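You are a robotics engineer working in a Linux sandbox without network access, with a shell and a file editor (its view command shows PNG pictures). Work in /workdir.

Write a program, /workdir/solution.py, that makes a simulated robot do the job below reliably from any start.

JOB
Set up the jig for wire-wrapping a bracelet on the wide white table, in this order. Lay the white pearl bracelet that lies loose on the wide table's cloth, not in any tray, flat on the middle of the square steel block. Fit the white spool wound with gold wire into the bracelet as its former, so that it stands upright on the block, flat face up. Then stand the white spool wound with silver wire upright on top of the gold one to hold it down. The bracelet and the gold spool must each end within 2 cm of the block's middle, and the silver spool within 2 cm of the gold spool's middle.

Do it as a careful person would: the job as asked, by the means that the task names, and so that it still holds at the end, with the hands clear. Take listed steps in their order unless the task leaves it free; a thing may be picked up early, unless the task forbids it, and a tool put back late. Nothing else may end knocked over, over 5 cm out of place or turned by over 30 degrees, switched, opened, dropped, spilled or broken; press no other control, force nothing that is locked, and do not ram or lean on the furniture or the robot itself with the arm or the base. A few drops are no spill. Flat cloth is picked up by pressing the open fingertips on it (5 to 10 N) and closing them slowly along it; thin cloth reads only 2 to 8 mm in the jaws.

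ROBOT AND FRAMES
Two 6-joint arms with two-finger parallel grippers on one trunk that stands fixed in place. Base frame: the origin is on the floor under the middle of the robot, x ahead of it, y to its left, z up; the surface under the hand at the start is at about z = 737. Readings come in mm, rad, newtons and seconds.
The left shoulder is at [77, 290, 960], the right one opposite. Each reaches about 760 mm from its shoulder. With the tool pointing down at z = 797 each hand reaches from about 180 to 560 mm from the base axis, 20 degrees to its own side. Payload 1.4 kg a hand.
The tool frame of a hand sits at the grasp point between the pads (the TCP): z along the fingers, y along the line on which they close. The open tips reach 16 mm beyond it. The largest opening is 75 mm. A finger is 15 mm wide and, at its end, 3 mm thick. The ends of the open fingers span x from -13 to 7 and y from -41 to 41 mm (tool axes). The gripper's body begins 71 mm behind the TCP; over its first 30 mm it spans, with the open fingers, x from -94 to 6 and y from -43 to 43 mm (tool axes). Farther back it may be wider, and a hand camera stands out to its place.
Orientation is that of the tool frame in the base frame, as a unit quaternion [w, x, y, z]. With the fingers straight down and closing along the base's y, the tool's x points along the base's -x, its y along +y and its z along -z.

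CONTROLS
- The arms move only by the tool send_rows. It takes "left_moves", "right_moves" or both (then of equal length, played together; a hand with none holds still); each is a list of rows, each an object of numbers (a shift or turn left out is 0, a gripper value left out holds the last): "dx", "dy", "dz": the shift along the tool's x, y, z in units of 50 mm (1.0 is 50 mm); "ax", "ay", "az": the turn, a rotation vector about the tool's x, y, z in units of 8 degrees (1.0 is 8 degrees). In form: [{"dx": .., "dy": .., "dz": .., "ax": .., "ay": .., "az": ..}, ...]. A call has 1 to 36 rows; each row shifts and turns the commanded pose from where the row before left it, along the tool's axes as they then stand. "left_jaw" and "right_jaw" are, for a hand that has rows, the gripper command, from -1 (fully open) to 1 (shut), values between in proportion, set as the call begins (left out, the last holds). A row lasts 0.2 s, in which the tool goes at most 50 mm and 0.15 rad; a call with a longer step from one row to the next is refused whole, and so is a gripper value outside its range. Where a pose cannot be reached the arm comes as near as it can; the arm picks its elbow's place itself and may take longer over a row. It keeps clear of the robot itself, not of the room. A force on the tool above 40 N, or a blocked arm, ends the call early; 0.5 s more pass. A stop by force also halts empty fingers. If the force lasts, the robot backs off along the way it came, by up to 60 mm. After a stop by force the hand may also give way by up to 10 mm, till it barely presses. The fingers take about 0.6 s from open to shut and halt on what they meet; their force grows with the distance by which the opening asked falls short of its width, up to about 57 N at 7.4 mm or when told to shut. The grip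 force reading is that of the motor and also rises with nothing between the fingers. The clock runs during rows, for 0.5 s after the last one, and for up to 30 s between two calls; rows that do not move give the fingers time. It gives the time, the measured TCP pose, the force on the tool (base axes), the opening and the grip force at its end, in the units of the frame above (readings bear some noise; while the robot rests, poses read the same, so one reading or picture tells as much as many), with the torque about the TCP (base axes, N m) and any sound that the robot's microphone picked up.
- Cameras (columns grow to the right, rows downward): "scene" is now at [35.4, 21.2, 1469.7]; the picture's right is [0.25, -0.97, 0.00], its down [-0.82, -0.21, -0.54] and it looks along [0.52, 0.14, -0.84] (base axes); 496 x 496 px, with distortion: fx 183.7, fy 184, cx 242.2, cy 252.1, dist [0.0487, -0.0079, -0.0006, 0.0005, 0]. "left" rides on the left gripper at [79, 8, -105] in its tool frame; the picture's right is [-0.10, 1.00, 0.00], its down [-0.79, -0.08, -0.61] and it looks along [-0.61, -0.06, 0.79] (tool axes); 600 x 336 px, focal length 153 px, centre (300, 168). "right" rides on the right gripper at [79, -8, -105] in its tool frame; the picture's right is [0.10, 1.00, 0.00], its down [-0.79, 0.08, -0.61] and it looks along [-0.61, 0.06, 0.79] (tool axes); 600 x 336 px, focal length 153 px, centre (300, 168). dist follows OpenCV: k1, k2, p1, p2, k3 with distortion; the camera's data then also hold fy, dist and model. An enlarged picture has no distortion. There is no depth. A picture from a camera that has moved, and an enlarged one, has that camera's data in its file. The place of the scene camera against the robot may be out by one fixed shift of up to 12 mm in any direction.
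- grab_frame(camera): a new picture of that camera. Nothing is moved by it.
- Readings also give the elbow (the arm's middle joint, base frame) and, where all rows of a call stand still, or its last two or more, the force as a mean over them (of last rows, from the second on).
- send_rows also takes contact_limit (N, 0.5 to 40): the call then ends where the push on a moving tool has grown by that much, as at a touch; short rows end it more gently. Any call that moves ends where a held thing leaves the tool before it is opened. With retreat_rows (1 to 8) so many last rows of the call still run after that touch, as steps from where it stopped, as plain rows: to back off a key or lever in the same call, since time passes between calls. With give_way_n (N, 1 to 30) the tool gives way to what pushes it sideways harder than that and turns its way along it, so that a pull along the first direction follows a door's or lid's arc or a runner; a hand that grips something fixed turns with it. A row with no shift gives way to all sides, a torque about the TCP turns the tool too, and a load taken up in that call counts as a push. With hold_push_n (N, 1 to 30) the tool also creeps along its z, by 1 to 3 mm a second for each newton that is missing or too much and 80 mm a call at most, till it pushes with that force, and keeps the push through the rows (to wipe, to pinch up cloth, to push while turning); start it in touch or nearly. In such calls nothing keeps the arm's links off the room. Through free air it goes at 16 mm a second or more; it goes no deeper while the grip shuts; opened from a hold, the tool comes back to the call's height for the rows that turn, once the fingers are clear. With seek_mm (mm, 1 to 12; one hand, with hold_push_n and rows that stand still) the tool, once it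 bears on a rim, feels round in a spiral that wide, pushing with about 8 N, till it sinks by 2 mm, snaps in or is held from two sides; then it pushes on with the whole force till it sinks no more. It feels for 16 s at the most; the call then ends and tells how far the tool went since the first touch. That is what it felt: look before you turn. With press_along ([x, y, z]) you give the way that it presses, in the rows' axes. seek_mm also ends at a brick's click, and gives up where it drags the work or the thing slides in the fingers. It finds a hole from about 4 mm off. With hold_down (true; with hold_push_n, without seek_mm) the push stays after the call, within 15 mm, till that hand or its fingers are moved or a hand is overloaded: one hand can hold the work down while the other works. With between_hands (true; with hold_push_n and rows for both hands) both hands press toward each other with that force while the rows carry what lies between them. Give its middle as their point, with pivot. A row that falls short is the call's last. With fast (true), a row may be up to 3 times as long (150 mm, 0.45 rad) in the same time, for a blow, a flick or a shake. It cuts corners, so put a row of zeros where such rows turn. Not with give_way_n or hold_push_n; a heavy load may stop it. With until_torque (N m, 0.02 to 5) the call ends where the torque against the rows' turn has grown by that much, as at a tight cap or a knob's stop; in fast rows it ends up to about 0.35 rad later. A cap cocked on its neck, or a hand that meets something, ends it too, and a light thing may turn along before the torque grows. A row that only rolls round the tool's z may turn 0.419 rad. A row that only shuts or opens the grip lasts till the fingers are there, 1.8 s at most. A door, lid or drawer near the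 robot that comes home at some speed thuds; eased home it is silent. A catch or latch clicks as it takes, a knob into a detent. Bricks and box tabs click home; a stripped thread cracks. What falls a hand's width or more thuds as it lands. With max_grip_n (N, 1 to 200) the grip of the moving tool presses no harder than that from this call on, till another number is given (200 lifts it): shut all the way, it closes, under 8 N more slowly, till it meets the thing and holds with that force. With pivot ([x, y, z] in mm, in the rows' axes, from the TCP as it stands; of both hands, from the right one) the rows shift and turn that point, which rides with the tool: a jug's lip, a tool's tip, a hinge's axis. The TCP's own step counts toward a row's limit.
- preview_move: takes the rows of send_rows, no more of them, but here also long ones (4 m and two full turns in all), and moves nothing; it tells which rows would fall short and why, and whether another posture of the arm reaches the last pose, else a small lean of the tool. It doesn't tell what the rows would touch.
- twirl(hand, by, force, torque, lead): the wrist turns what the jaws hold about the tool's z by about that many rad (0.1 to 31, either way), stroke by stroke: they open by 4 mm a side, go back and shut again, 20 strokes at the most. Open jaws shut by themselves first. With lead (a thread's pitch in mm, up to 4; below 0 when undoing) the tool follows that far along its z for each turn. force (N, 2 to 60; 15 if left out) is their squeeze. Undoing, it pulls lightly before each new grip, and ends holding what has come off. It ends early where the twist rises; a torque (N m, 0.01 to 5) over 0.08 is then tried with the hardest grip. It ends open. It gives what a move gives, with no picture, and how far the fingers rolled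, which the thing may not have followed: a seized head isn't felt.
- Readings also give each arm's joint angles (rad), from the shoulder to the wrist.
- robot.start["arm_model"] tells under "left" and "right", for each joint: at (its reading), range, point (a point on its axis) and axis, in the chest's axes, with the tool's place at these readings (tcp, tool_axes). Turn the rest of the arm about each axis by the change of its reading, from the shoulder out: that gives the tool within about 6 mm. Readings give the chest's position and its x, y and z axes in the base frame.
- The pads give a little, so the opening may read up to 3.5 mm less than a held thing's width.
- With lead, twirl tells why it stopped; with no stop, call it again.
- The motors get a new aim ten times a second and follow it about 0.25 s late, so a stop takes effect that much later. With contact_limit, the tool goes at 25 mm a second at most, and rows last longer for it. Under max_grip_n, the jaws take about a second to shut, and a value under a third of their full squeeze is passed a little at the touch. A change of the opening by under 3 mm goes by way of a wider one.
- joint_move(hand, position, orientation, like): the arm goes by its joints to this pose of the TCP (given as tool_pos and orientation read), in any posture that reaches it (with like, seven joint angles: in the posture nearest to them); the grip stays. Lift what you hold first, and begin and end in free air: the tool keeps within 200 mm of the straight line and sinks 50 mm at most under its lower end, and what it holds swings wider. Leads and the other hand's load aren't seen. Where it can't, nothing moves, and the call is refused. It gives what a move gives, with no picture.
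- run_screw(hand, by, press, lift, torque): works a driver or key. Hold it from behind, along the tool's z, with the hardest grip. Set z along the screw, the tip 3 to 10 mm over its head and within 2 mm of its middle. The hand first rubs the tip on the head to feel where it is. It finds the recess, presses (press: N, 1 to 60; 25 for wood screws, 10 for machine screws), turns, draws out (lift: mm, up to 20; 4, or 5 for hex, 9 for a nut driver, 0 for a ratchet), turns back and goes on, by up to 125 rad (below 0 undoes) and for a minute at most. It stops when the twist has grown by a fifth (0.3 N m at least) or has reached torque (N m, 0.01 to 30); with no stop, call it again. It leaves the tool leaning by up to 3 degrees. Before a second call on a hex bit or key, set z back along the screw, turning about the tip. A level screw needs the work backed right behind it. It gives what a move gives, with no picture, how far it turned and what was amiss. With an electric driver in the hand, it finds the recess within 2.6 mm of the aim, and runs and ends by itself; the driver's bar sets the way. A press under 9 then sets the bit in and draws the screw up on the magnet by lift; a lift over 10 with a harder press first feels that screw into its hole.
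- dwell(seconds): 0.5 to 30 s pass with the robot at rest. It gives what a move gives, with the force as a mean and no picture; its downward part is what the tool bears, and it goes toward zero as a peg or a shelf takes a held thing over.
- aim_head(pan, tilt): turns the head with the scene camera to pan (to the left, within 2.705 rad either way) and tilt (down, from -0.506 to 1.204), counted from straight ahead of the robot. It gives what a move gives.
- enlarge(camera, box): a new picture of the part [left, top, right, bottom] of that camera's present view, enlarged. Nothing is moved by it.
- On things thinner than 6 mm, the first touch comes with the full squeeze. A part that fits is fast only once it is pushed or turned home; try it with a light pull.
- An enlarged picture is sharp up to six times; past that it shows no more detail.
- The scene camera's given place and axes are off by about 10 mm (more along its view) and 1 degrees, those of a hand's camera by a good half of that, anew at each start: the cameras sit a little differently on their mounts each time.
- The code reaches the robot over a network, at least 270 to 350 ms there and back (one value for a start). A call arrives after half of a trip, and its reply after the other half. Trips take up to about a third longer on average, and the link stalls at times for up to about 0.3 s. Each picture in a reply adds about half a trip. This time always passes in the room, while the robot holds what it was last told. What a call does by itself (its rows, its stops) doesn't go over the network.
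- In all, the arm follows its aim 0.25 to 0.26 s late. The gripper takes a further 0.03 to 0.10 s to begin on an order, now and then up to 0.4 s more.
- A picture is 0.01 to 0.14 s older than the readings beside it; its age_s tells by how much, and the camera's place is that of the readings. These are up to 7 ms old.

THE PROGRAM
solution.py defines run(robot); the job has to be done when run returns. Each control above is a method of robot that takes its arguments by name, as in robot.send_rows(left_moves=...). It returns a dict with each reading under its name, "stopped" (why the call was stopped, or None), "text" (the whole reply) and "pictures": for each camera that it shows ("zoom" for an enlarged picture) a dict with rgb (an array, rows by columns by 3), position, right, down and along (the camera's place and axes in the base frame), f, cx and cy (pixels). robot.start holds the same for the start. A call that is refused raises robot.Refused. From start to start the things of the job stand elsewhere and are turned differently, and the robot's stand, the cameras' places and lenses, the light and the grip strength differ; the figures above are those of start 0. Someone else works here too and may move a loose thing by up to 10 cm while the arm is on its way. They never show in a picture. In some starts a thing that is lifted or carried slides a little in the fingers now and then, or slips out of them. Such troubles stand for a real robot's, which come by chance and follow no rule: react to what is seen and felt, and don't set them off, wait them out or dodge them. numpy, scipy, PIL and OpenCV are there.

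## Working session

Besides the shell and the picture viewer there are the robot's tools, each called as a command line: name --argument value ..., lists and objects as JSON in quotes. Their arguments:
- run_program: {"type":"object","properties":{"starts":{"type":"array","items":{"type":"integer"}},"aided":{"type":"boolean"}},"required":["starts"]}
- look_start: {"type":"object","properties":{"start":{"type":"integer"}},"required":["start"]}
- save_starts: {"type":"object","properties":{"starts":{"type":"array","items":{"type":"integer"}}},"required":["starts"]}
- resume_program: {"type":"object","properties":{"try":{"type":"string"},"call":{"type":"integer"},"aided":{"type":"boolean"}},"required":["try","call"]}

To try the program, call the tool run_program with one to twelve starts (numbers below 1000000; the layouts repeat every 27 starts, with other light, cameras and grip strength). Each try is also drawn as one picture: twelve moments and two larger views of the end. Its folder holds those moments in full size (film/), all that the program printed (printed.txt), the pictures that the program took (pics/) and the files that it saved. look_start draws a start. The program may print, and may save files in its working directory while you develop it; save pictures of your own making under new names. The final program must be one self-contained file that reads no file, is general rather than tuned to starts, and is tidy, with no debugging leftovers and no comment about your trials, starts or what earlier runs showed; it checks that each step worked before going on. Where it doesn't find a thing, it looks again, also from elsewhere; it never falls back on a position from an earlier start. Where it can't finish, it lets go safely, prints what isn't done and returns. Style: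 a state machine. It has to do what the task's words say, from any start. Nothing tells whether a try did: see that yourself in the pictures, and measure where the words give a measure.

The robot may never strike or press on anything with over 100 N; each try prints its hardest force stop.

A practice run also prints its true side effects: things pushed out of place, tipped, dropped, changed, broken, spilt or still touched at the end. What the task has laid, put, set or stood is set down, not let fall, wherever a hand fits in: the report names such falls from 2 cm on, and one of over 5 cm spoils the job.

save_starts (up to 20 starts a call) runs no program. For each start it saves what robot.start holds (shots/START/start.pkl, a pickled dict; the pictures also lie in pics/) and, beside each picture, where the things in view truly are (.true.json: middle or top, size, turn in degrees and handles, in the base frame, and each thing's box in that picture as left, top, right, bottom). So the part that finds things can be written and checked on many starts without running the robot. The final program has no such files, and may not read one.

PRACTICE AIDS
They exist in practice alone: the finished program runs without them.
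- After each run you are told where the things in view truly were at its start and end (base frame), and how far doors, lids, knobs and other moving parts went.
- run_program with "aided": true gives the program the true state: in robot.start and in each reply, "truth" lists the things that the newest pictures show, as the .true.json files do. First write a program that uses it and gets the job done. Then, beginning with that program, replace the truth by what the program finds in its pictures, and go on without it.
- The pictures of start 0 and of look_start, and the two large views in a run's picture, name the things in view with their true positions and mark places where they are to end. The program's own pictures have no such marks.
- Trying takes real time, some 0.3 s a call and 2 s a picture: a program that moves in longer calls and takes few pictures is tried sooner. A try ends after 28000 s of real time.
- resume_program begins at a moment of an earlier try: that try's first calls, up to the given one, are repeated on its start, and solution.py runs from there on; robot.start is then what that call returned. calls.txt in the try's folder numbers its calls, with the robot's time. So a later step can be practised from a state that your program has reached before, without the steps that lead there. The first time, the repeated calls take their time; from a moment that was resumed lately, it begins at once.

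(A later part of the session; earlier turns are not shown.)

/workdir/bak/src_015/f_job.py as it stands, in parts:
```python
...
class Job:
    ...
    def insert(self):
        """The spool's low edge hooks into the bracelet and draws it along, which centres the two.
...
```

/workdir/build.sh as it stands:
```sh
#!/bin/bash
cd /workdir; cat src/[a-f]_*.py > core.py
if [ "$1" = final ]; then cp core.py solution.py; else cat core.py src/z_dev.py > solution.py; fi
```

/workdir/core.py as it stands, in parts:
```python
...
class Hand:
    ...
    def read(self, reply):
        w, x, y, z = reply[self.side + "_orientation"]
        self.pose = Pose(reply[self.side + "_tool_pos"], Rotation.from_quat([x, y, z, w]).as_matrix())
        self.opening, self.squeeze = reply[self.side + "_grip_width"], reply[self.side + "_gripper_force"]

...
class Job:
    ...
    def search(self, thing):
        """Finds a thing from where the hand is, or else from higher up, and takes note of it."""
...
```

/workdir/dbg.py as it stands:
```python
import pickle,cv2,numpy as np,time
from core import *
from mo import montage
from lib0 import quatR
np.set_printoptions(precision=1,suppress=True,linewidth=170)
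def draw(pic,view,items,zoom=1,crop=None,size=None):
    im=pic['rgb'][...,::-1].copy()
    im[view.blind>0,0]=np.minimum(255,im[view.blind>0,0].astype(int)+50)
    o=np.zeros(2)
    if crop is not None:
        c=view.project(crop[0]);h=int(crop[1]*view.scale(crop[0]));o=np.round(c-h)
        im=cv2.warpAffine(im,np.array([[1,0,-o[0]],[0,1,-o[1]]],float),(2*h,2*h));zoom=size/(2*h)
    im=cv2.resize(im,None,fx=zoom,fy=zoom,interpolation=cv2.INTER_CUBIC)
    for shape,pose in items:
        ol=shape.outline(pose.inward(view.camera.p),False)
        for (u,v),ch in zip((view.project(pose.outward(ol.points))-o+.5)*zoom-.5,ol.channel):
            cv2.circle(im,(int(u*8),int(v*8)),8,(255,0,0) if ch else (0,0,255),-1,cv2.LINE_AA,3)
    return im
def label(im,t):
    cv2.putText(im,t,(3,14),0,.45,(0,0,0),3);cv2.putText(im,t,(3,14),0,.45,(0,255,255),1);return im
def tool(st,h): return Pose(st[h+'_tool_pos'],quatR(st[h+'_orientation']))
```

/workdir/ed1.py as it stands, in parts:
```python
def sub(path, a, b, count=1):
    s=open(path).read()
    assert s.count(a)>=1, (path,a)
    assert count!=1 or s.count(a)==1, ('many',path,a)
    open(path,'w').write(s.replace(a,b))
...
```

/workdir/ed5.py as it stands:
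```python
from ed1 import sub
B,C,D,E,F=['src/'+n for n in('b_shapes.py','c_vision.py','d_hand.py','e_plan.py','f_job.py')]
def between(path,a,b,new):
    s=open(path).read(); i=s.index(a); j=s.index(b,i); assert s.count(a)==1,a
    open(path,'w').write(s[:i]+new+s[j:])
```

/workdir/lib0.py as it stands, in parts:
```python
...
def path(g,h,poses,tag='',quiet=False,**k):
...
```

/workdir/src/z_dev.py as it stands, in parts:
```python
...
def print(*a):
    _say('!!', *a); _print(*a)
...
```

```bash
cd /workdir && python3 show.py 033_start70 2 1.0 177 179 183 >/dev/null; cat > /tmp/a.py <<'EOF'
import re,glob,numpy as np
for r in sorted(glob.glob('runs/02[5-7]_*')+glob.glob('runs/03[23]*')):
    T=open(r+'/trace.txt').read().split('\n')
    for i,l in enumerate(T):
        if l.startswith('== release gold') and T[i-1].startswith('  G'):
            k=i
            while 'track bracelet' not in T[k]: k-=1
            a=np.array(re.search(r'\[([^\]]*)\]',T[k]).group(1).split(),float)
            j=i
            while j<len(T) and not T[j].startswith('choose'): j+=1
            if j==len(T): continue
            arr=re.findall(r'array\(\[([^\]]*)\]',T[j]); b=np.array(arr[1].split(','),float)
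            print(r[5:],(b-a[:2]).round(1),end='; ')
EOF
python3 /tmp/a.py
```

```text
025_start18 [-2.5 -1.1]; 025_start19 [0.  0.5]; 025_start20 [-1.1  1.3]; 025_start21 [-0.4 -1.7]; 025_start22 [-2.3 -3.2]; 025_start23 [ 2.7 -2.6]; 025_start24 [0.9 1.4]; 025_start25 [-1.3  1.1]; 025_start26 [-3.1  1.3]; 026_start27 [-2.7  0. ]; 026_start28 [-0.8  0.2]; 026_start29 [ 1.2 -1.3]; 026_start30 [1.  0.8]; 026_start31 [1.4 1.3]; 026_start32 [ 0.2 -0.4]; 026_start34 [-1.6  0.6]; 026_start35 [-0.3  2.3]; 026_start36 [ 1.5 -0.9]; 026_start37 [-2.8 -0.2]; 026_start38 [-2.6  0.3]; 026_start60 [-1.6  2.4]; 027_start41 [1.1 2.3]; 027_start42 [0.8 0.9]; 027_start43 [-0.4  1.7]; 027_start44 [-2.4 -4.7]; 027_start45 [-1.6 -2. ]; 027_start46 [ 0.7 -0.7]; 027_start47 [-1.8  0.2]; 027_start48 [-0.8 -1.9]; 027_start49 [ 0.1 -3.7]; 027_start50 [ 0.8 -2.6]; 027_start67 [-3.2  0.2]; 032_start39 [ 1.  -4.1]; 032_start51 [-0.6  1.5]; 032_start52 [-1.   1.7]; 032_start53 [-2.8 -0.3]; 032_start54 [-1.3 -0.8]; 032_start55 [-0.1  0.8]; 032_start56 [ 0.6 -1. ]; 032_start57 [0.7 2. ]; 032_start58 [-2.   1.2]; 032_start59 [ 0.2 -2.6]; 032_start61 [-1.1  1.4]; 032_start62 [0.  0.7]; 033_start63 [ 0.4 -1.1]; 033_start64 [-2.7  0.5]; 033_start65 [-2.4 -0.2]; 033_start66 [-1.8 -2.8]; 033_start68 [2.4 1.1]; 033_start69 [1.6 0.7]; 033_start70 [  1.8 -10.9]; 033_start71 [-1.2 -3.5]; 033_start72 [-1.6 -1.9]; 033_start73 [ 0.1 -0.7]; 033_start74 [-3.8  2.2]; 033_start75 [-0.4 -1. ]; 
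```

View /workdir/v/m.png

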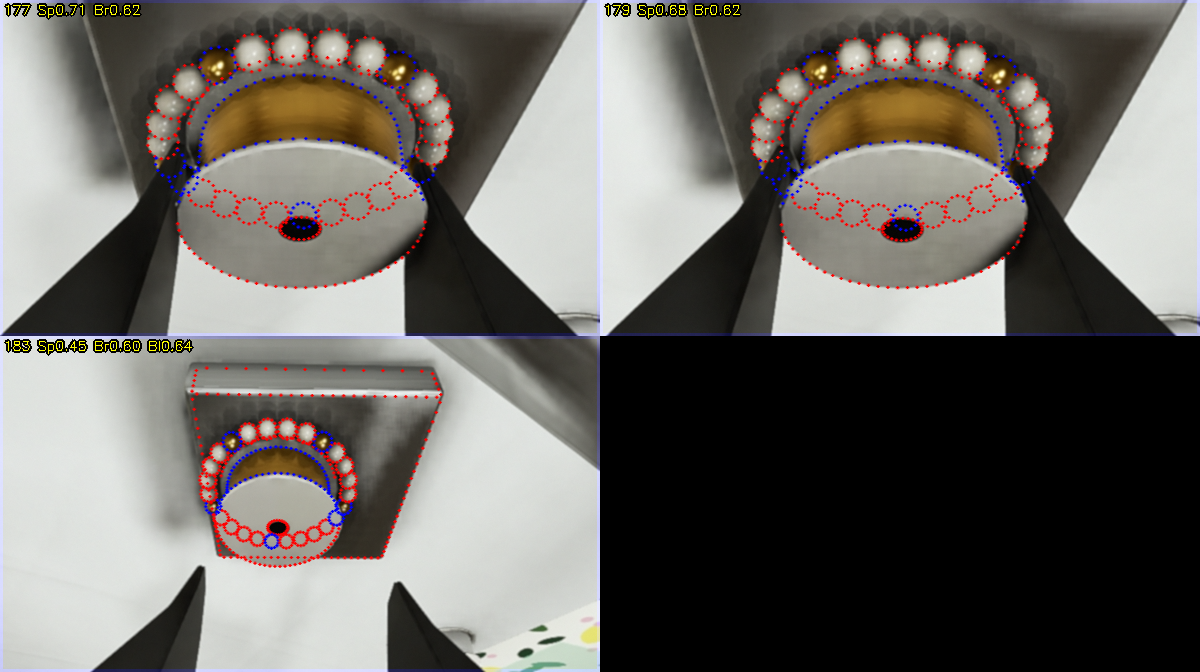

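```bash
cd /workdir && ./build.sh final && python3 -m pyflakes solution.py 2>&1 | head; cat > /tmp/a.py <<'EOF'
import ast,re,collections
s=open('solution.py').read(); t=ast.parse(s)
words=collections.Counter(re.findall(r'[A-Za-z_]\w*',re.sub(r'"""[\s\S]*?"""|#.*','',s)))
defs=set()
for n in ast.walk(t):
    if isinstance(n,(ast.FunctionDef,ast.ClassDef)): defs.add(n.name)
    if isinstance(n,ast.Name) and isinstance(n.ctx,ast.Store): defs.add(n.id)
    if isinstance(n,ast.Attribute) and isinstance(n.ctx,ast.Store): defs.add(n.attr)
    if isinstance(n,ast.arg): defs.add(n.arg)
print('once:',[d for d in defs if words[d]==1])
loads={n.attr for n in ast.walk(t) if isinstance(n,ast.Attribute) and isinstance(n.ctx,ast.Load)}
print('attr never read:',{n.attr for n in ast.walk(t) if isinstance(n,ast.Attribute) and isinstance(n.ctx,ast.Store)}-loads)
for f in ast.walk(t):
    if isinstance(f,ast.FunctionDef):
        st={n.id for n in ast.walk(f) if isinstance(n,ast.Name) and isinstance(n.ctx,ast.Store)}|{a.arg for a in f.args.args}
        ld={n.id for n in ast.walk(f) if isinstance(n,ast.Name) and isinstance(n.ctx,ast.Load)}
        if st-ld-{'_','self'}: print(f.name,st-ld-{'_','self'})
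print(len(s.split('\n')),max(map(len,s.split('\n'))))
EOF
python3 /tmp/a.py; grep -nE "open\(|pickle|truth|start [0-9]|trial|probe|debug|TODO|earlier" solution.py; grep -n "print(" solution.py; grep -nE "#" solution.py | cut -c1-130 | grep -v "self\." | head -60
```

```text
python3.13: No module named pyflakes
once: ['__matmul__']
attr never read: set()
score {'yaw'}
outline {'coarse', 'eye'}
1773 109
1214:                print(f"{state.__name__}: {setback}")
1706:        print(f"inspect: the {fault.name} is not as it should be")
1766:        print("Not done: placing the " + ", the ".join(names) + "." if names else "The jig is set up.")
19:# ---------------------------------------------------------------- geometry
86:# ---------------------------------------------------------------- shapes
87:# A shape's origin is the middle of its underside. Its outline is a set of edge samples: a point,
88:# a tangent that keeps the inside on the viewer's left, the picture channel in which the edge
89:# shows, and whether that channel rises (+1) or falls (-1) outward (0: either way).
90:# least_quality is what a fit needs in order to count, from afar and from close by.
336:    # One finger as seen from the hand's camera; y is counted from its gripping face.
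362:# ---------------------------------------------------------------- vision
365:PARTLY_SEEN, WELL_SEEN = 0.3, 0.55   # how much of a known or a lost thing's outline must be in sight
684:# ---------------------------------------------------------------- one arm with its hand and camera
687:WRIST = np.array([-44.0, 0.0, -166.3])   # where the last two joint axes cross, in the tool frame
688:WRIST_LINK = 74.0                        # from there back to the wrist's pitch axis
689:SHOULDER_OFFSET = 20.0                   # from the shoulder's upright axis to its pitch axis
690:ARM_LENGTH = 516.0                       # from there to the wrist's pitch axis, stretched out
691:EASY_SPAN, FULL_SPAN = 489.0, 509.0      # how much of that is planned for, and the most to be used
692:EASY_BEND, FULL_BEND = 1.70, 1.76        # the same for the wrist's pitch
693:EASY_YAW, EASY_ROLL = 1.2, 1.88          # the wrist's yaw and roll that are planned for, either way
695:LEAST_TILT, MOST_TILT = -0.7, 0.87       # beyond these the gripper or its camera meets the table
696:SINKING_LAG = 1.0                        # the tool sinks once its command lies this far below it
697:BEARING, PRESSING = 3.0, 10.0            # loads at which it may bear on something, and surely does
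762:    # reach
808:    # motion
856:    # Fine moves. The joints stick whenever they turn back, so each way is left to a single joint:
857:    # down to the shoulder, left and right to the base, in and out to the wrist's pitch.
900:    # sight
926:# ---------------------------------------------------------------- the things and where they are
928:# The part of the table that the hands can reach, in four tiles: their middles and half sizes.
933:# A way to hold a kind of thing: the point on it and the possible distances from there at which the
934:# pads go, how far along the fingers it then lies, the hand's heading against the thing's (None:
935:# any), the least, best and most tilt of the fingers, the opening to come down with and the heights
936:# of that descent's stages, and the openings that mean it is held.
949:SQUEEZE = 20   # newtons
1109:# ---------------------------------------------------------------- how a thing is taken
1112:TWIST_RANGE = 0.33   # a thing that is put down leaning is also turned by up to this, either way
1169:# ---------------------------------------------------------------- the job
1171:HAND_DEPTHS = (0.88, 0.94, 1.0, 1.06, 1.12)   # a thing's possible distance, as a share of the guess
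1173:ASLANT = leaning(0.42, 8) + leaning(0.85, 12)   # axes of a thing that leans on the block's edge
1175:# The gold spool's low edge comes in this far beyond the bracelet's near side and meets it at most
1176:# this high. It is then turned by these steps, while its lean is eased to this, and the arm's aim
1177:# draws it inward by no more than this.
1180:# That draws the bracelet toward the robot, so it is laid a little beyond the block's middle, and
1181:# slid back with the spool if it ends farther from there than this.
1224:    # ---- finding the things on the table
1282:    # ---- choosing what to move, where to and how
1315:    # ---- measuring things with a hand's camera
1403:    # ---- taking a thing
1449:        if hand.load() > BEARING:   # a fingertip that presses on the table would stick as it shuts
1463:    # ---- carrying it
1511:            top = np.cross(grasped.axis, across)   # toward the gripper
1540:    # ---- putting it down
1675:    # ---- checking the stack
1725:    # ---- when a step has failed
```

```bash
cd /workdir && cat > /tmp/e.py <<'EOF'
import sys; sys.path.insert(0,'/workdir')
from ed5 import *
sub(F,'''        print("Not done: placing the " + ", the ".join(names) + "." if names else "The jig is set up.")
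''','''        if names:
            print("Not done: placing the " + ", the ".join(names) + ".")
        elif self.layout.doubtful:
            print("Not done: the last check of the jig.")
        else:
            print("The jig is set up.")
''')
EOF
python3 /tmp/e.py; ./build.sh final; python3 -c "import solution"; cp -r src bak/src_034; cp solution.py bak/final_034.py; tail -n 22 solution.py; md5sum solution.py
```

```text
            with suppress(*self.failures):
                self.hand.set_opening(self.stance.grip.opening)
        return self.finish

    def finish(self):
        """Parks the hands and tells what is not done."""
        for hand in self.hands:
            with suppress(*self.failures):
                hand.go_home()
        names = [thing.name for thing in self.layout.pending()]
        if names:
            print("Not done: placing the " + ", the ".join(names) + ".")
        elif self.layout.doubtful:
            print("Not done: the last check of the jig.")
        else:
            print("The jig is set up.")


def run(robot):
    Job(robot).run()


709a44319a0d83d1c6ed644c084023cd  solution.py
```

run_program --starts '[76,77,78,79,80,81,82,83,84,85,86,87]'

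```text
start 76: the program ran to its end; ended at 290 s after 227 calls; force stops 0; side effects: none; picture: runs/034_start76/film.png
truly, at the start (base frame, mm): pearl bracelet middle [469.0, -133.0, 749.0], turned 112.0 degrees; steel bench block middle [433.0, -10.0, 755.0], turned 72.0 degrees; wire spool middle [567.0, 23.0, 758.0], turned 81.0 degrees; wire spool middle [369.0, 119.0, 758.0], turned 55.0 degrees; resin bottle cap middle [457.0, -635.0, 806.0], turned -17.0 degrees; silicone mat middle [450.0, -360.0, 746.0], turned -1.0 degrees; gingham napkin middle [450.0, -360.0, 745.0], its own corners [[324.0, -507.0, 745.0], [569.0, -513.0, 745.0], [576.0, -213.0, 745.0], [331.0, -207.0, 745.0]], 100% lying open; small resin bottle middle [457.0, -635.0, 770.0], turned -17.0 degrees; necklace cord middle [411.0, -706.0, 746.0]; ultraviolet torch middle [514.0, -687.0, 790.0], turned 48.0 degrees; silicone mat middle [460.0, 361.0, 746.0], turned 7.0 degrees; lemon napkin middle [460.0, 361.0, 745.0], its own corners [[334.0, 214.0, 745.0], [579.0, 208.0, 745.0], [586.0, 508.0, 745.0], [341.0, 514.0, 745.0]], 100% lying open; stirring stick middle [631.0, -451.0, 746.0], turned 13.0 degrees
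truly, at the end (base frame, mm): pearl bracelet middle [430.0, -7.0, 769.0], turned 116.0 degrees; steel bench block middle [433.0, -10.0, 755.0], turned 72.0 degrees; wire spool middle [429.0, -6.0, 778.0], turned 70.0 degrees; wire spool middle [427.0, -7.0, 804.0], turned 45.0 degrees; silicone mat middle [450.0, -360.0, 746.0], turned -1.0 degrees; gingham napkin middle [450.0, -360.0, 745.0], its own corners [[324.0, -507.0, 745.0], [569.0, -513.0, 745.0], [576.0, -213.0, 745.0], [331.0, -207.0, 745.0]], 100% lying open; silicone mat middle [460.0, 361.0, 746.0], turned 7.0 degrees; lemon napkin middle [460.0, 361.0, 745.0], its own corners [[334.0, 214.0, 745.0], [579.0, 208.0, 745.0], [586.0, 508.0, 745.0], [341.0, 514.0, 745.0]], 100% lying open; resin bottle cap middle [457.0, -635.0, 806.0], turned -17.0 degrees; small resin bottle middle [457.0, -635.0, 770.0], turned -17.0 degrees; ultraviolet torch button middle [514.0, -687.0, 838.0], slid to -0.0 (shut 0.0, open 2.0); ultraviolet torch button middle [513.0, 692.0, 838.0], slid to -0.0 (shut 0.0, open 2.0); stirring stick middle [631.0, -451.0, 746.0], turned 13.0 degrees; resin bottle cap middle [572.0, 653.0, 806.0], turned 39.0 degrees; ultraviolet torch middle [514.0, -687.0, 790.0], turned 48.0 degrees; ultraviolet torch middle [513.0, 692.0, 790.0], turned 61.0 degrees
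truly, parts that move: ultraviolet torch button slides from 0 (shut) to 2 (open) mm: -0 at the start, -0 to -0 on the way, -0 at the end
lift: the left arm stopped: stopped in row 6 (left hand): the held thing left the tool; the commanded pose is now the measured one
The jig is set up.

start 77: the program ran to its end; ended at 242 s after 193 calls; force stops 0; side effects: none; picture: runs/034_start77/film.png
truly, at the start (base frame, mm): pearl bracelet middle [413.0, -103.0, 749.0], turned -178.0 degrees; steel bench block middle [565.0, -39.0, 755.0], turned -142.0 degrees; wire spool middle [624.0, 158.0, 758.0], turned 156.0 degrees; wire spool middle [431.0, 168.0, 758.0], turned -146.0 degrees; silicone mat middle [500.0, -310.0, 746.0], turned -1.0 degrees; gingham napkin middle [500.0, -310.0, 745.0], its own corners [[374.0, -457.0, 745.0], [619.0, -463.0, 745.0], [626.0, -163.0, 745.0], [381.0, -157.0, 745.0]], 100% lying open; silicone mat middle [510.0, 411.0, 746.0], turned 7.0 degrees; lemon napkin middle [510.0, 411.0, 745.0], its own corners [[384.0, 264.0, 745.0], [629.0, 258.0, 745.0], [636.0, 558.0, 745.0], [391.0, 564.0, 745.0]], 100% lying open
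truly, at the end (base frame, mm): pearl bracelet middle [564.0, -37.0, 769.0], turned -179.0 degrees; steel bench block middle [565.0, -39.0, 755.0], turned -142.0 degrees; wire spool middle [563.0, -36.0, 778.0], turned 136.0 degrees; wire spool middle [561.0, -39.0, 804.0], turned -171.0 degrees; silicone mat middle [510.0, 411.0, 746.0], turned 7.0 degrees; lemon napkin middle [510.0, 411.0, 745.0], its own corners [[384.0, 264.0, 745.0], [629.0, 258.0, 745.0], [636.0, 558.0, 745.0], [391.0, 564.0, 745.0]], 100% lying open; silicone mat middle [500.0, -310.0, 746.0], turned -1.0 degrees; gingham napkin middle [500.0, -310.0, 745.0], its own corners [[374.0, -457.0, 745.0], [619.0, -463.0, 745.0], [626.0, -163.0, 745.0], [381.0, -157.0, 745.0]], 100% lying open; resin bottle cap middle [507.0, -585.0, 806.0], turned -17.0 degrees; small resin bottle middle [507.0, -585.0, 770.0], turned -17.0 degrees; necklace cord middle [461.0, -656.0, 746.0]; ultraviolet torch middle [564.0, -637.0, 790.0], turned 48.0 degrees; stirring stick middle [681.0, -401.0, 746.0], turned 13.0 degrees; stirring stick middle [697.0, -398.0, 746.0], turned 13.0 degrees; ultraviolet torch button middle [563.0, 742.0, 838.0], slid to -0.0 (shut 0.0, open 2.0)
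truly, parts that move: ultraviolet torch button slides from 0 (shut) to 2 (open) mm: -0 at the start, -0 to -0 on the way, -0 at the end; jet lighter trigger slides from 0 (shut) to 2 (open) mm: -0 at the start, -0 to -0 on the way, -0 at the end
The jig is set up.

start 78: the program ran to its end; ended at 307 s after 236 calls; force stops 0; side effects: none; picture: runs/034_start78/film.png
truly, at the start (base frame, mm): pearl bracelet middle [444.0, -148.0, 749.0], turned -81.0 degrees; steel bench block middle [566.0, -107.0, 755.0], turned -104.0 degrees; wire spool middle [605.0, 45.0, 758.0], turned 96.0 degrees; wire spool middle [503.0, 116.0, 758.0], turned 91.0 degrees; silicone mat middle [510.0, 361.0, 746.0], turned 7.0 degrees; lemon napkin middle [510.0, 361.0, 745.0], its own corners [[384.0, 214.0, 745.0], [629.0, 208.0, 745.0], [636.0, 508.0, 745.0], [391.0, 514.0, 745.0]], 100% lying open; stirring stick middle [697.0, 163.0, 746.0], turned 25.0 degrees; stirring stick middle [712.0, 170.0, 746.0], turned 25.0 degrees; silicone mat middle [500.0, -360.0, 746.0], turned -1.0 degrees; gingham napkin middle [500.0, -360.0, 745.0], its own corners [[374.0, -507.0, 745.0], [619.0, -513.0, 745.0], [626.0, -213.0, 745.0], [381.0, -207.0, 745.0]], 100% lying open
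truly, at the end (base frame, mm): pearl bracelet middle [563.0, -109.0, 769.0], turned -84.0 degrees; steel bench block middle [566.0, -107.0, 755.0], turned -104.0 degrees; wire spool middle [562.0, -109.0, 778.0], turned 80.0 degrees; wire spool middle [561.0, -111.0, 804.0], turned 67.0 degrees; silicone mat middle [500.0, -360.0, 746.0], turned -1.0 degrees; gingham napkin middle [500.0, -360.0, 745.0], its own corners [[374.0, -507.0, 745.0], [619.0, -513.0, 745.0], [626.0, -213.0, 745.0], [381.0, -207.0, 745.0]], 100% lying open; silicone mat middle [510.0, 361.0, 746.0], turned 7.0 degrees; lemon napkin middle [510.0, 361.0, 745.0], its own corners [[384.0, 214.0, 745.0], [629.0, 208.0, 745.0], [636.0, 508.0, 745.0], [391.0, 514.0, 745.0]], 100% lying open; resin bottle cap middle [507.0, -635.0, 806.0], turned -17.0 degrees; small resin bottle middle [507.0, -635.0, 770.0], turned -17.0 degrees; ultraviolet torch button middle [564.0, -687.0, 838.0], slid to -0.0 (shut 0.0, open 2.0); necklace cord middle [461.0, -706.0, 746.0]; ultraviolet torch middle [563.0, 692.0, 790.0], turned 61.0 degrees; ultraviolet torch middle [564.0, -687.0, 790.0], turned 48.0 degrees; resin bottle cap middle [622.0, 653.0, 806.0], turned 39.0 degrees; stirring stick middle [681.0, -451.0, 746.0], turned 13.0 degrees
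truly, parts that move: ultraviolet torch button slides from 0 (shut) to 2 (open) mm: -0 at the start, -0 to -0 on the way, -0 at the end; jet lighter trigger slides from 0 (shut) to 2 (open) mm: -0 at the start, -0 to -0 on the way, -0 at the end
descend: the gold spool is no longer where it was seen
lift: the right arm stopped: stopped in row 6 (right hand): the held thing left the tool; the commanded pose is now the measured one
The jig is set up.

start 79: the program ran to its end; ended at 239 s after 180 calls; force stops 0; side effects: none; picture: runs/034_start79/film.png
truly, at the start (base frame, mm): pearl bracelet middle [609.0, -189.0, 749.0], turned 114.0 degrees; steel bench block middle [457.0, -33.0, 755.0], turned 110.0 degrees; wire spool middle [602.0, 46.0, 758.0], turned 46.0 degrees; wire spool middle [499.0, 104.0, 758.0], turned 150.0 degrees; resin bottle cap middle [507.0, -685.0, 806.0], turned -17.0 degrees; silicone mat middle [500.0, -410.0, 746.0], turned -1.0 degrees; gingham napkin middle [500.0, -410.0, 745.0], its own corners [[374.0, -557.0, 745.0], [619.0, -563.0, 745.0], [626.0, -263.0, 745.0], [381.0, -257.0, 745.0]], 100% lying open; small resin bottle middle [507.0, -685.0, 770.0], turned -17.0 degrees; necklace cord middle [461.0, -756.0, 746.0]; ultraviolet torch middle [564.0, -737.0, 790.0], turned 48.0 degrees; silicone mat middle [510.0, 311.0, 746.0], turned 7.0 degrees; lemon napkin middle [510.0, 311.0, 745.0], its own corners [[384.0, 164.0, 745.0], [629.0, 158.0, 745.0], [636.0, 458.0, 745.0], [391.0, 464.0, 745.0]], 100% lying open; stirring stick middle [681.0, -501.0, 746.0], turned 13.0 degrees; stirring stick middle [697.0, -498.0, 746.0], turned 13.0 degrees; clear tub middle [690.0, -661.0, 770.0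], turned 0.0 degrees
truly, at the end (base frame, mm): pearl bracelet middle [454.0, -30.0, 769.0], turned 140.0 degrees; steel bench block middle [457.0, -33.0, 755.0], turned 110.0 degrees; wire spool middle [454.0, -30.0, 778.0], turned 35.0 degrees; wire spool middle [453.0, -31.0, 804.0], turned 132.0 degrees; silicone mat middle [500.0, -410.0, 746.0], turned -1.0 degrees; gingham napkin middle [500.0, -410.0, 745.0], its own corners [[374.0, -557.0, 745.0], [619.0, -563.0, 745.0], [626.0, -263.0, 745.0], [381.0, -257.0, 745.0]], 100% lying open; silicone mat middle [510.0, 311.0, 746.0], turned 7.0 degrees; lemon napkin middle [510.0, 311.0, 745.0], its own corners [[384.0, 164.0, 745.0], [629.0, 158.0, 745.0], [636.0, 458.0, 745.0], [391.0, 464.0, 745.0]], 100% lying open; ultraviolet torch button middle [563.0, 642.0, 838.0], slid to -0.0 (shut 0.0, open 2.0); resin bottle cap middle [507.0, -685.0, 806.0], turned -17.0 degrees; ultraviolet torch middle [563.0, 642.0, 790.0], turned 61.0 degrees; small resin bottle middle [507.0, -685.0, 770.0], turned -17.0 degrees; resin bottle cap middle [622.0, 603.0, 806.0], turned 39.0 degrees; small resin bottle middle [622.0, 603.0, 770.0], turned 39.0 degrees; ultraviolet torch button middle [564.0, -737.0, 838.0], slid to -0.0 (shut 0.0, open 2.0); stirring stick middle [681.0, -501.0, 746.0], turned 13.0 degrees
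truly, parts that move: ultraviolet torch button slides from 0 (shut) to 2 (open) mm: -0 at the start, -0 to -0 on the way, -0 at the end
The jig is set up.

start 80: the program ran to its end; ended at 305 s after 245 calls; force stops 0; side effects: none; picture: runs/034_start80/film.png
truly, at the start (base frame, mm): pearl bracelet middle [419.0, -64.0, 749.0], turned -45.0 degrees; steel bench block middle [545.0, -26.0, 755.0], turned -177.0 degrees; wire spool middle [607.0, 160.0, 758.0], turned -175.0 degrees; wire spool middle [395.0, 59.0, 758.0], turned -80.0 degrees; silicone mat middle [510.0, 361.0, 746.0], turned 7.0 degrees; lemon napkin middle [510.0, 361.0, 745.0], its own corners [[384.0, 214.0, 745.0], [629.0, 208.0, 745.0], [636.0, 508.0, 745.0], [391.0, 514.0, 745.0]], 100% lying open; silicone mat middle [500.0, -360.0, 746.0], turned -1.0 degrees; gingham napkin middle [500.0, -360.0, 745.0], its own corners [[374.0, -507.0, 745.0], [619.0, -513.0, 745.0], [626.0, -213.0, 745.0], [381.0, -207.0, 745.0]], 100% lying open; small resin bottle middle [507.0, -635.0, 770.0], turned -17.0 degrees; stirring stick middle [697.0, 163.0, 746.0], turned 25.0 degrees; stirring stick middle [712.0, 170.0, 746.0], turned 25.0 degrees; necklace cord middle [461.0, -706.0, 746.0]; ultraviolet torch middle [564.0, -687.0, 790.0], turned 48.0 degrees
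truly, at the end (base frame, mm): pearl bracelet middle [539.0, -24.0, 769.0], turned -47.0 degrees; steel bench block middle [545.0, -26.0, 755.0], turned -177.0 degrees; wire spool middle [539.0, -24.0, 778.0], turned -180.0 degrees; wire spool middle [538.0, -25.0, 804.0], turned -95.0 degrees; silicone mat middle [500.0, -360.0, 746.0], turned -1.0 degrees; gingham napkin middle [500.0, -360.0, 745.0], its own corners [[374.0, -507.0, 745.0], [619.0, -513.0, 745.0], [626.0, -213.0, 745.0], [381.0, -207.0, 745.0]], 100% lying open; silicone mat middle [510.0, 361.0, 746.0], turned 7.0 degrees; lemon napkin middle [510.0, 361.0, 745.0], its own corners [[384.0, 214.0, 745.0], [629.0, 208.0, 745.0], [636.0, 508.0, 745.0], [391.0, 514.0, 745.0]], 100% lying open; resin bottle cap middle [507.0, -635.0, 806.0], turned -17.0 degrees; small resin bottle middle [507.0, -635.0, 770.0], turned -17.0 degrees; ultraviolet torch button middle [564.0, -687.0, 838.0], slid to -0.0 (shut 0.0, open 2.0); ultraviolet torch button middle [563.0, 692.0, 838.0], slid to -0.0 (shut 0.0, open 2.0); necklace cord middle [461.0, -706.0, 746.0]; ultraviolet torch middle [564.0, -687.0, 790.0], turned 48.0 degrees; ultraviolet torch middle [563.0, 692.0, 790.0], turned 61.0 degrees; resin bottle cap middle [622.0, 653.0, 806.0], turned 39.0 degrees
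truly, parts that move: ultraviolet torch button slides from 0 (shut) to 2 (open) mm: -0 at the start, -0 to -0 on the way, -0 at the end; jet lighter trigger slides from 0 (shut) to 2 (open) mm: -0 at the start, -0 to -0 on the way, -0 at the end
descend: the gold spool is no longer where it was seen
The jig is set up.

start 81: the program ran to its end; ended at 240 s after 195 calls; force stops 0; side effects: none; picture: runs/034_start81/film.png
truly, at the start (base frame, mm): pearl bracelet middle [538.0, -46.0, 749.0], turned 20.0 degrees; steel bench block middle [409.0, -75.0, 755.0], turned 164.0 degrees; wire spool middle [604.0, 93.0, 758.0], turned -98.0 degrees; wire spool middle [364.0, 41.0, 758.0], turned 161.0 degrees; silicone mat middle [510.0, 311.0, 746.0], turned 7.0 degrees; lemon napkin middle [510.0, 311.0, 745.0], its own corners [[384.0, 164.0, 745.0], [629.0, 158.0, 745.0], [636.0, 458.0, 745.0], [391.0, 464.0, 745.0]], 100% lying open; silicone mat middle [500.0, -410.0, 746.0], turned -1.0 degrees; gingham napkin middle [500.0, -410.0, 745.0], its own corners [[374.0, -557.0, 745.0], [619.0, -563.0, 745.0], [626.0, -263.0, 745.0], [381.0, -257.0, 745.0]], 100% lying open
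truly, at the end (base frame, mm): pearl bracelet middle [405.0, -70.0, 769.0], turned 25.0 degrees; steel bench block middle [409.0, -75.0, 755.0], turned 164.0 degrees; wire spool middle [405.0, -70.0, 778.0], turned -138.0 degrees; wire spool middle [404.0, -71.0, 804.0], turned 146.0 degrees; silicone mat middle [500.0, -410.0, 746.0], turned -1.0 degrees; gingham napkin middle [500.0, -410.0, 745.0], its own corners [[374.0, -557.0, 745.0], [619.0, -563.0, 745.0], [626.0, -263.0, 745.0], [381.0, -257.0, 745.0]], 100% lying open; silicone mat middle [510.0, 311.0, 746.0], turned 7.0 degrees; lemon napkin middle [510.0, 311.0, 745.0], its own corners [[384.0, 164.0, 745.0], [629.0, 158.0, 745.0], [636.0, 458.0, 745.0], [391.0, 464.0, 745.0]], 100% lying open; resin bottle cap middle [507.0, -685.0, 806.0], turned -17.0 degrees; ultraviolet torch middle [563.0, 642.0, 790.0], turned 61.0 degrees; resin bottle cap middle [622.0, 603.0, 806.0], turned 39.0 degrees; small resin bottle middle [507.0, -685.0, 770.0], turned -17.0 degrees; small resin bottle middle [622.0, 603.0, 770.0], turned 39.0 degrees; stirring stick middle [681.0, -501.0, 746.0], turned 13.0 degrees
truly, parts that move: ultraviolet torch button slides from 0 (shut) to 2 (open) mm: -0 at the start, -0 to -0 on the way, -0 at the end
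The jig is set up.

start 82: the program ran to its end; ended at 238 s after 190 calls; force stops 0; side effects: none; picture: runs/034_start82/film.png
truly, at the start (base frame, mm): pearl bracelet middle [545.0, -122.0, 749.0], turned -147.0 degrees; steel bench block middle [590.0, 13.0, 755.0], turned -89.0 degrees; wire spool middle [601.0, 155.0, 758.0], turned 156.0 degrees; wire spool middle [480.0, 147.0, 758.0], turned 19.0 degrees; silicone mat middle [560.0, 361.0, 746.0], turned 7.0 degrees; lemon napkin middle [560.0, 361.0, 745.0], its own corners [[434.0, 214.0, 745.0], [679.0, 208.0, 745.0], [686.0, 508.0, 745.0], [441.0, 514.0, 745.0]], 100% lying open; silicone mat middle [550.0, -360.0, 746.0], turned -1.0 degrees; gingham napkin middle [550.0, -360.0, 745.0], its own corners [[424.0, -507.0, 745.0], [669.0, -513.0, 745.0], [676.0, -213.0, 745.0], [431.0, -207.0, 745.0]], 100% lying open; resin bottle cap middle [557.0, -635.0, 806.0], turned -17.0 degrees; small resin bottle middle [557.0, -635.0, 770.0], turned -17.0 degrees; necklace cord middle [511.0, -706.0, 746.0]; stirring stick middle [747.0, 163.0, 746.0], turned 25.0 degrees; stirring stick middle [762.0, 170.0, 746.0], turned 25.0 degrees
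truly, at the end (base frame, mm): pearl bracelet middle [590.0, 14.0, 769.0], turned -142.0 degrees; steel bench block middle [590.0, 13.0, 755.0], turned -89.0 degrees; wire spool middle [590.0, 14.0, 778.0], turned 139.0 degrees; wire spool middle [593.0, 13.0, 804.0], turned 12.0 degrees; silicone mat middle [550.0, -360.0, 746.0], turned -1.0 degrees; gingham napkin middle [550.0, -360.0, 745.0], its own corners [[424.0, -507.0, 745.0], [669.0, -513.0, 745.0], [676.0, -213.0, 745.0], [431.0, -207.0, 745.0]], 100% lying open; silicone mat middle [560.0, 361.0, 746.0], turned 7.0 degrees; lemon napkin middle [560.0, 361.0, 745.0], its own corners [[434.0, 214.0, 745.0], [679.0, 208.0, 745.0], [686.0, 508.0, 745.0], [441.0, 514.0, 745.0]], 100% lying open; resin bottle cap middle [557.0, -635.0, 806.0], turned -17.0 degrees; small resin bottle middle [557.0, -635.0, 770.0], turned -17.0 degrees; ultraviolet torch button middle [613.0, 692.0, 838.0], slid to -0.0 (shut 0.0, open 2.0); necklace cord middle [511.0, -706.0, 746.0]
truly, parts that move: ultraviolet torch button slides from 0 (shut) to 2 (open) mm: -0 at the start, -0 to -0 on the way, -0 at the end; jet lighter trigger slides from 0 (shut) to 2 (open) mm: -0 at the start, -0 to -0 on the way, -0 at the end
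The jig is set up.

start 83: the program ran to its end; ended at 249 s after 195 calls; force stops 0; side effects: none; picture: runs/034_start83/film.png
truly, at the start (base frame, mm): pearl bracelet middle [547.0, -69.0, 749.0], turned 142.0 degrees; steel bench block middle [435.0, 87.0, 755.0], turned 165.0 degrees; wire spool middle [530.0, 210.0, 758.0], turned 145.0 degrees; wire spool middle [306.0, 92.0, 758.0], turned 74.0 degrees; silicone mat middle [460.0, 411.0, 746.0], turned 7.0 degrees; lemon napkin middle [460.0, 411.0, 745.0], its own corners [[334.0, 264.0, 745.0], [579.0, 258.0, 745.0], [586.0, 558.0, 745.0], [341.0, 564.0, 745.0]], 100% lying open; silicone mat middle [450.0, -310.0, 746.0], turned -1.0 degrees; gingham napkin middle [450.0, -310.0, 745.0], its own corners [[324.0, -457.0, 745.0], [569.0, -463.0, 745.0], [576.0, -163.0, 745.0], [331.0, -157.0, 745.0]], 100% lying open; small resin bottle middle [457.0, -585.0, 770.0], turned -17.0 degrees; stirring stick middle [647.0, 213.0, 746.0], turned 25.0 degrees; stirring stick middle [662.0, 220.0, 746.0], turned 25.0 degrees; necklace cord middle [411.0, -656.0, 746.0]; stirring stick middle [631.0, -401.0, 746.0], turned 13.0 degrees; glass bead middle [621.0, -561.0, 754.0], turned 0.0 degrees; glass bead middle [630.0, -545.0, 754.0], turned 0.0 degrees; stirring stick middle [647.0, -398.0, 746.0], turned 13.0 degrees
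truly, at the end (base frame, mm): pearl bracelet middle [432.0, 91.0, 769.0], turned 167.0 degrees; steel bench block middle [435.0, 87.0, 755.0], turned 165.0 degrees; wire spool middle [432.0, 91.0, 778.0], turned 123.0 degrees; wire spool middle [431.0, 92.0, 804.0], turned 85.0 degrees; silicone mat middle [460.0, 411.0, 746.0], turned 7.0 degrees; lemon napkin middle [460.0, 411.0, 745.0], its own corners [[334.0, 264.0, 745.0], [579.0, 258.0, 745.0], [586.0, 558.0, 745.0], [341.0, 564.0, 745.0]], 100% lying open; silicone mat middle [450.0, -310.0, 746.0], turned -1.0 degrees; gingham napkin middle [450.0, -310.0, 745.0], its own corners [[324.0, -457.0, 745.0], [569.0, -463.0, 745.0], [576.0, -163.0, 745.0], [331.0, -157.0, 745.0]], 100% lying open; resin bottle cap middle [457.0, -585.0, 806.0], turned -17.0 degrees; small resin bottle middle [457.0, -585.0, 770.0], turned -17.0 degrees; ultraviolet torch button middle [514.0, -637.0, 838.0], slid to -0.0 (shut 0.0, open 2.0); ultraviolet torch middle [514.0, -637.0, 790.0], turned 48.0 degrees; necklace cord middle [411.0, -656.0, 746.0]; stirring stick middle [631.0, -401.0, 746.0], turned 13.0 degrees; stirring stick middle [647.0, -398.0, 746.0], turned 13.0 degrees; glass bead middle [621.0, -561.0, 754.0], turned 0.0 degrees
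truly, parts that move: ultraviolet torch button slides from 0 (shut) to 2 (open) mm: -0 at the start, -0 to -0 on the way, -0 at the end
The jig is set up.

start 84: the program ran to its end; ended at 249 s after 193 calls; force stops 0; side effects: none; picture: runs/034_start84/film.png
truly, at the start (base frame, mm): pearl bracelet middle [452.0, -118.0, 749.0], turned -126.0 degrees; steel bench block middle [586.0, 6.0, 755.0], turned 176.0 degrees; wire spool middle [461.0, 125.0, 758.0], turned 70.0 degrees; wire spool middle [411.0, 6.0, 758.0], turned -142.0 degrees; silicone mat middle [460.0, 361.0, 746.0], turned 7.0 degrees; lemon napkin middle [460.0, 361.0, 745.0], its own corners [[334.0, 214.0, 745.0], [579.0, 208.0, 745.0], [586.0, 508.0, 745.0], [341.0, 514.0, 745.0]], 100% lying open; silicone mat middle [450.0, -360.0, 746.0], turned -1.0 degrees; gingham napkin middle [450.0, -360.0, 745.0], its own corners [[324.0, -507.0, 745.0], [569.0, -513.0, 745.0], [576.0, -213.0, 745.0], [331.0, -207.0, 745.0]], 100% lying open; stirring stick middle [647.0, 163.0, 746.0], turned 25.0 degrees; stirring stick middle [662.0, 170.0, 746.0], turned 25.0 degrees
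truly, at the end (base frame, mm): pearl bracelet middle [581.0, 8.0, 769.0], turned -116.0 degrees; steel bench block middle [586.0, 6.0, 755.0], turned 177.0 degrees; wire spool middle [581.0, 8.0, 778.0], turned 49.0 degrees; wire spool middle [582.0, 9.0, 804.0], turned -131.0 degrees; silicone mat middle [460.0, 361.0, 746.0], turned 7.0 degrees; lemon napkin middle [460.0, 361.0, 745.0], its own corners [[334.0, 214.0, 745.0], [579.0, 208.0, 745.0], [586.0, 508.0, 745.0], [341.0, 514.0, 745.0]], 100% lying open; silicone mat middle [450.0, -360.0, 746.0], turned -1.0 degrees; gingham napkin middle [450.0, -360.0, 745.0], its own corners [[324.0, -507.0, 745.0], [569.0, -513.0, 745.0], [576.0, -213.0, 745.0], [331.0, -207.0, 745.0]], 100% lying open; resin bottle cap middle [457.0, -635.0, 806.0], turned -17.0 degrees; small resin bottle middle [457.0, -635.0, 770.0], turned -17.0 degrees; ultraviolet torch button middle [514.0, -687.0, 838.0], slid to -0.0 (shut 0.0, open 2.0); ultraviolet torch button middle [513.0, 692.0, 838.0], slid to -0.0 (shut 0.0, open 2.0); stirring stick middle [631.0, -451.0, 746.0], turned 13.0 degrees; resin bottle cap middle [572.0, 653.0, 806.0], turned 39.0 degrees; ultraviolet torch middle [514.0, -687.0, 790.0], turned 48.0 degrees; necklace cord middle [411.0, -706.0, 746.0]
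truly, parts that move: ultraviolet torch button slides from 0 (shut) to 2 (open) mm: -0 at the start, -0 to -0 on the way, -0 at the end; jet lighter trigger slides from 0 (shut) to 2 (open) mm: -0 at the start, -0 to -0 on the way, -0 at the end
The jig is set up.

start 85: the program ran to its end; ended at 239 s after 192 calls; force stops 0; side effects: none; picture: runs/034_start85/film.png
truly, at the start (base frame, mm): pearl bracelet middle [552.0, -123.0, 749.0], turned -166.0 degrees; steel bench block middle [383.0, -52.0, 755.0], turned -108.0 degrees; wire spool middle [495.0, 90.0, 758.0], turned -180.0 degrees; wire spool middle [389.0, 101.0, 758.0], turned -164.0 degrees; silicone mat middle [450.0, -410.0, 746.0], turned -1.0 degrees; gingham napkin middle [450.0, -410.0, 745.0], its own corners [[324.0, -557.0, 745.0], [569.0, -563.0, 745.0], [576.0, -263.0, 745.0], [331.0, -257.0, 745.0]], 100% lying open; silicone mat middle [460.0, 311.0, 746.0], turned 7.0 degrees; lemon napkin middle [460.0, 311.0, 745.0], its own corners [[334.0, 164.0, 745.0], [579.0, 158.0, 745.0], [586.0, 458.0, 745.0], [341.0, 464.0, 745.0]], 100% lying open; stirring stick middle [647.0, 113.0, 746.0], turned 25.0 degrees; stirring stick middle [662.0, 120.0, 746.0], turned 25.0 degrees
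truly, at the end (base frame, mm): pearl bracelet middle [379.0, -46.0, 769.0], turned -156.0 degrees; steel bench block middle [383.0, -52.0, 755.0], turned -108.0 degrees; wire spool middle [379.0, -45.0, 778.0], turned 159.0 degrees; wire spool middle [377.0, -43.0, 804.0], turned 179.0 degrees; silicone mat middle [450.0, -410.0, 746.0], turned -1.0 degrees; gingham napkin middle [450.0, -410.0, 745.0], its own corners [[324.0, -557.0, 745.0], [569.0, -563.0, 745.0], [576.0, -263.0, 745.0], [331.0, -257.0, 745.0]], 100% lying open; silicone mat middle [460.0, 311.0, 746.0], turned 7.0 degrees; lemon napkin middle [460.0, 311.0, 745.0], its own corners [[334.0, 164.0, 745.0], [579.0, 158.0, 745.0], [586.0, 458.0, 745.0], [341.0, 464.0, 745.0]], 100% lying open; resin bottle cap middle [572.0, 603.0, 806.0], turned 39.0 degrees; ultraviolet torch middle [513.0, 642.0, 790.0], turned 61.0 degrees; resin bottle cap middle [457.0, -685.0, 806.0], turned -17.0 degrees; small resin bottle middle [572.0, 603.0, 770.0], turned 39.0 degrees; small resin bottle middle [457.0, -685.0, 770.0], turned -17.0 degrees; stirring stick middle [631.0, -501.0, 746.0], turned 13.0 degrees; stirring stick middle [647.0, -498.0, 746.0], turned 13.0 degrees; ultraviolet torch button middle [514.0, -737.0, 838.0], slid to -0.0 (shut 0.0, open 2.0)
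truly, parts that move: ultraviolet torch button slides from 0 (shut) to 2 (open) mm: -0 at the start, -0 to -0 on the way, -0 at the end
The jig is set up.

start 86: the program ran to its end; ended at 259 s after 201 calls; force stops 0; side effects: none; picture: runs/034_start86/film.png
truly, at the start (base frame, mm): pearl bracelet middle [391.0, 2.0, 749.0], turned 66.0 degrees; steel bench block middle [525.0, 60.0, 755.0], turned -4.0 degrees; wire spool middle [623.0, 51.0, 758.0], turned 77.0 degrees; wire spool middle [406.0, 133.0, 758.0], turned 91.0 degrees; silicone mat middle [500.0, -310.0, 746.0], turned -1.0 degrees; gingham napkin middle [500.0, -310.0, 745.0], its own corners [[374.0, -457.0, 745.0], [619.0, -463.0, 745.0], [626.0, -163.0, 745.0], [381.0, -157.0, 745.0]], 100% lying open; silicone mat middle [510.0, 411.0, 746.0], turned 7.0 degrees; lemon napkin middle [510.0, 411.0, 745.0], its own corners [[384.0, 264.0, 745.0], [629.0, 258.0, 745.0], [636.0, 558.0, 745.0], [391.0, 564.0, 745.0]], 100% lying open; stirring stick middle [697.0, 213.0, 746.0], turned 25.0 degrees; stirring stick middle [712.0, 220.0, 746.0], turned 25.0 degrees
truly, at the end (base frame, mm): pearl bracelet middle [521.0, 62.0, 769.0], turned 68.0 degrees; steel bench block middle [525.0, 60.0, 755.0], turned -3.0 degrees; wire spool middle [520.0, 62.0, 778.0], turned 53.0 degrees; wire spool middle [519.0, 62.0, 804.0], turned 79.0 degrees; silicone mat middle [510.0, 411.0, 746.0], turned 7.0 degrees; lemon napkin middle [510.0, 411.0, 745.0], its own corners [[384.0, 264.0, 745.0], [629.0, 258.0, 745.0], [636.0, 558.0, 745.0], [391.0, 564.0, 745.0]], 100% lying open; silicone mat middle [500.0, -310.0, 746.0], turned -1.0 degrees; gingham napkin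 middle [500.0, -310.0, 745.0], its own corners [[374.0, -457.0, 745.0], [619.0, -463.0, 745.0], [626.0, -163.0, 745.0], [381.0, -157.0, 745.0]], 100% lying open; resin bottle cap middle [507.0, -585.0, 806.0], turned -17.0 degrees; small resin bottle middle [507.0, -585.0, 770.0], turned -17.0 degrees; necklace cord middle [461.0, -656.0, 746.0]; ultraviolet torch middle [564.0, -637.0, 790.0], turned 48.0 degrees; stirring stick middle [681.0, -401.0, 746.0], turned 13.0 degrees; ultraviolet torch button middle [563.0, 742.0, 838.0], slid to -0.0 (shut 0.0, open 2.0); stirring stick middle [697.0, -398.0, 746.0], turned 13.0 degrees
truly, parts that move: ultraviolet torch button slides from 0 (shut) to 2 (open) mm: -0 at the start, -0 to -0 on the way, -0 at the end
The jig is set up.

start 87: the program ran to its end; ended at 267 s after 211 calls; force stops 0; side effects: none; picture: runs/034_start87/film.png
truly, at the start (base frame, mm): pearl bracelet middle [410.0, -130.0, 749.0], turned -59.0 degrees; steel bench block middle [559.0, -50.0, 755.0], turned 169.0 degrees; wire spool middle [625.0, 118.0, 758.0], turned -82.0 degrees; wire spool middle [436.0, 153.0, 758.0], turned 56.0 degrees; silicone mat middle [510.0, 361.0, 746.0], turned 7.0 degrees; lemon napkin middle [510.0, 361.0, 745.0], its own corners [[384.0, 214.0, 745.0], [629.0, 208.0, 745.0], [636.0, 508.0, 745.0], [391.0, 514.0, 745.0]], 100% lying open; silicone mat middle [500.0, -360.0, 746.0], turned -1.0 degrees; gingham napkin middle [500.0, -360.0, 745.0], its own corners [[374.0, -507.0, 745.0], [619.0, -513.0, 745.0], [626.0, -213.0, 745.0], [381.0, -207.0, 745.0]], 100% lying open; stirring stick middle [697.0, 163.0, 746.0], turned 25.0 degrees; stirring stick middle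 [712.0, 170.0, 746.0], turned 25.0 degrees
truly, at the end (base frame, mm): pearl bracelet middle [556.0, -50.0, 769.0], turned -62.0 degrees; steel bench block middle [559.0, -50.0, 755.0], turned 169.0 degrees; wire spool middle [557.0, -50.0, 778.0], turned -106.0 degrees; wire spool middle [555.0, -53.0, 804.0], turned 32.0 degrees; silicone mat middle [500.0, -360.0, 746.0], turned -1.0 degrees; gingham napkin middle [500.0, -360.0, 745.0], its own corners [[374.0, -507.0, 745.0], [619.0, -513.0, 745.0], [626.0, -213.0, 745.0], [381.0, -207.0, 745.0]], 100% lying open; silicone mat middle [510.0, 361.0, 746.0], turned 7.0 degrees; lemon napkin middle [510.0, 361.0, 745.0], its own corners [[384.0, 214.0, 745.0], [629.0, 208.0, 745.0], [636.0, 508.0, 745.0], [391.0, 514.0, 745.0]], 100% lying open; resin bottle cap middle [507.0, -635.0, 806.0], turned -17.0 degrees; small resin bottle middle [507.0, -635.0, 770.0], turned -17.0 degrees; ultraviolet torch button middle [564.0, -687.0, 838.0], slid to -0.0 (shut 0.0, open 2.0); ultraviolet torch button middle [563.0, 692.0, 838.0], slid to -0.0 (shut 0.0, open 2.0); necklace cord middle [461.0, -706.0, 746.0]; ultraviolet torch middle [564.0, -687.0, 790.0], turned 48.0 degrees; ultraviolet torch middle [563.0, 692.0, 790.0], turned 61.0 degrees; resin bottle cap middle [622.0, 653.0, 806.0], turned 39.0 degrees
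truly, parts that move: ultraviolet torch button slides from 0 (shut) to 2 (open) mm: -0 at the start, -0 to -0 on the way, -0 at the end; jet lighter trigger slides from 0 (shut) to 2 (open) mm: -0 at the start, -0 to -0 on the way, -0 at the end
descend: the gold spool is no longer where it was seen
The jig is set up.
```

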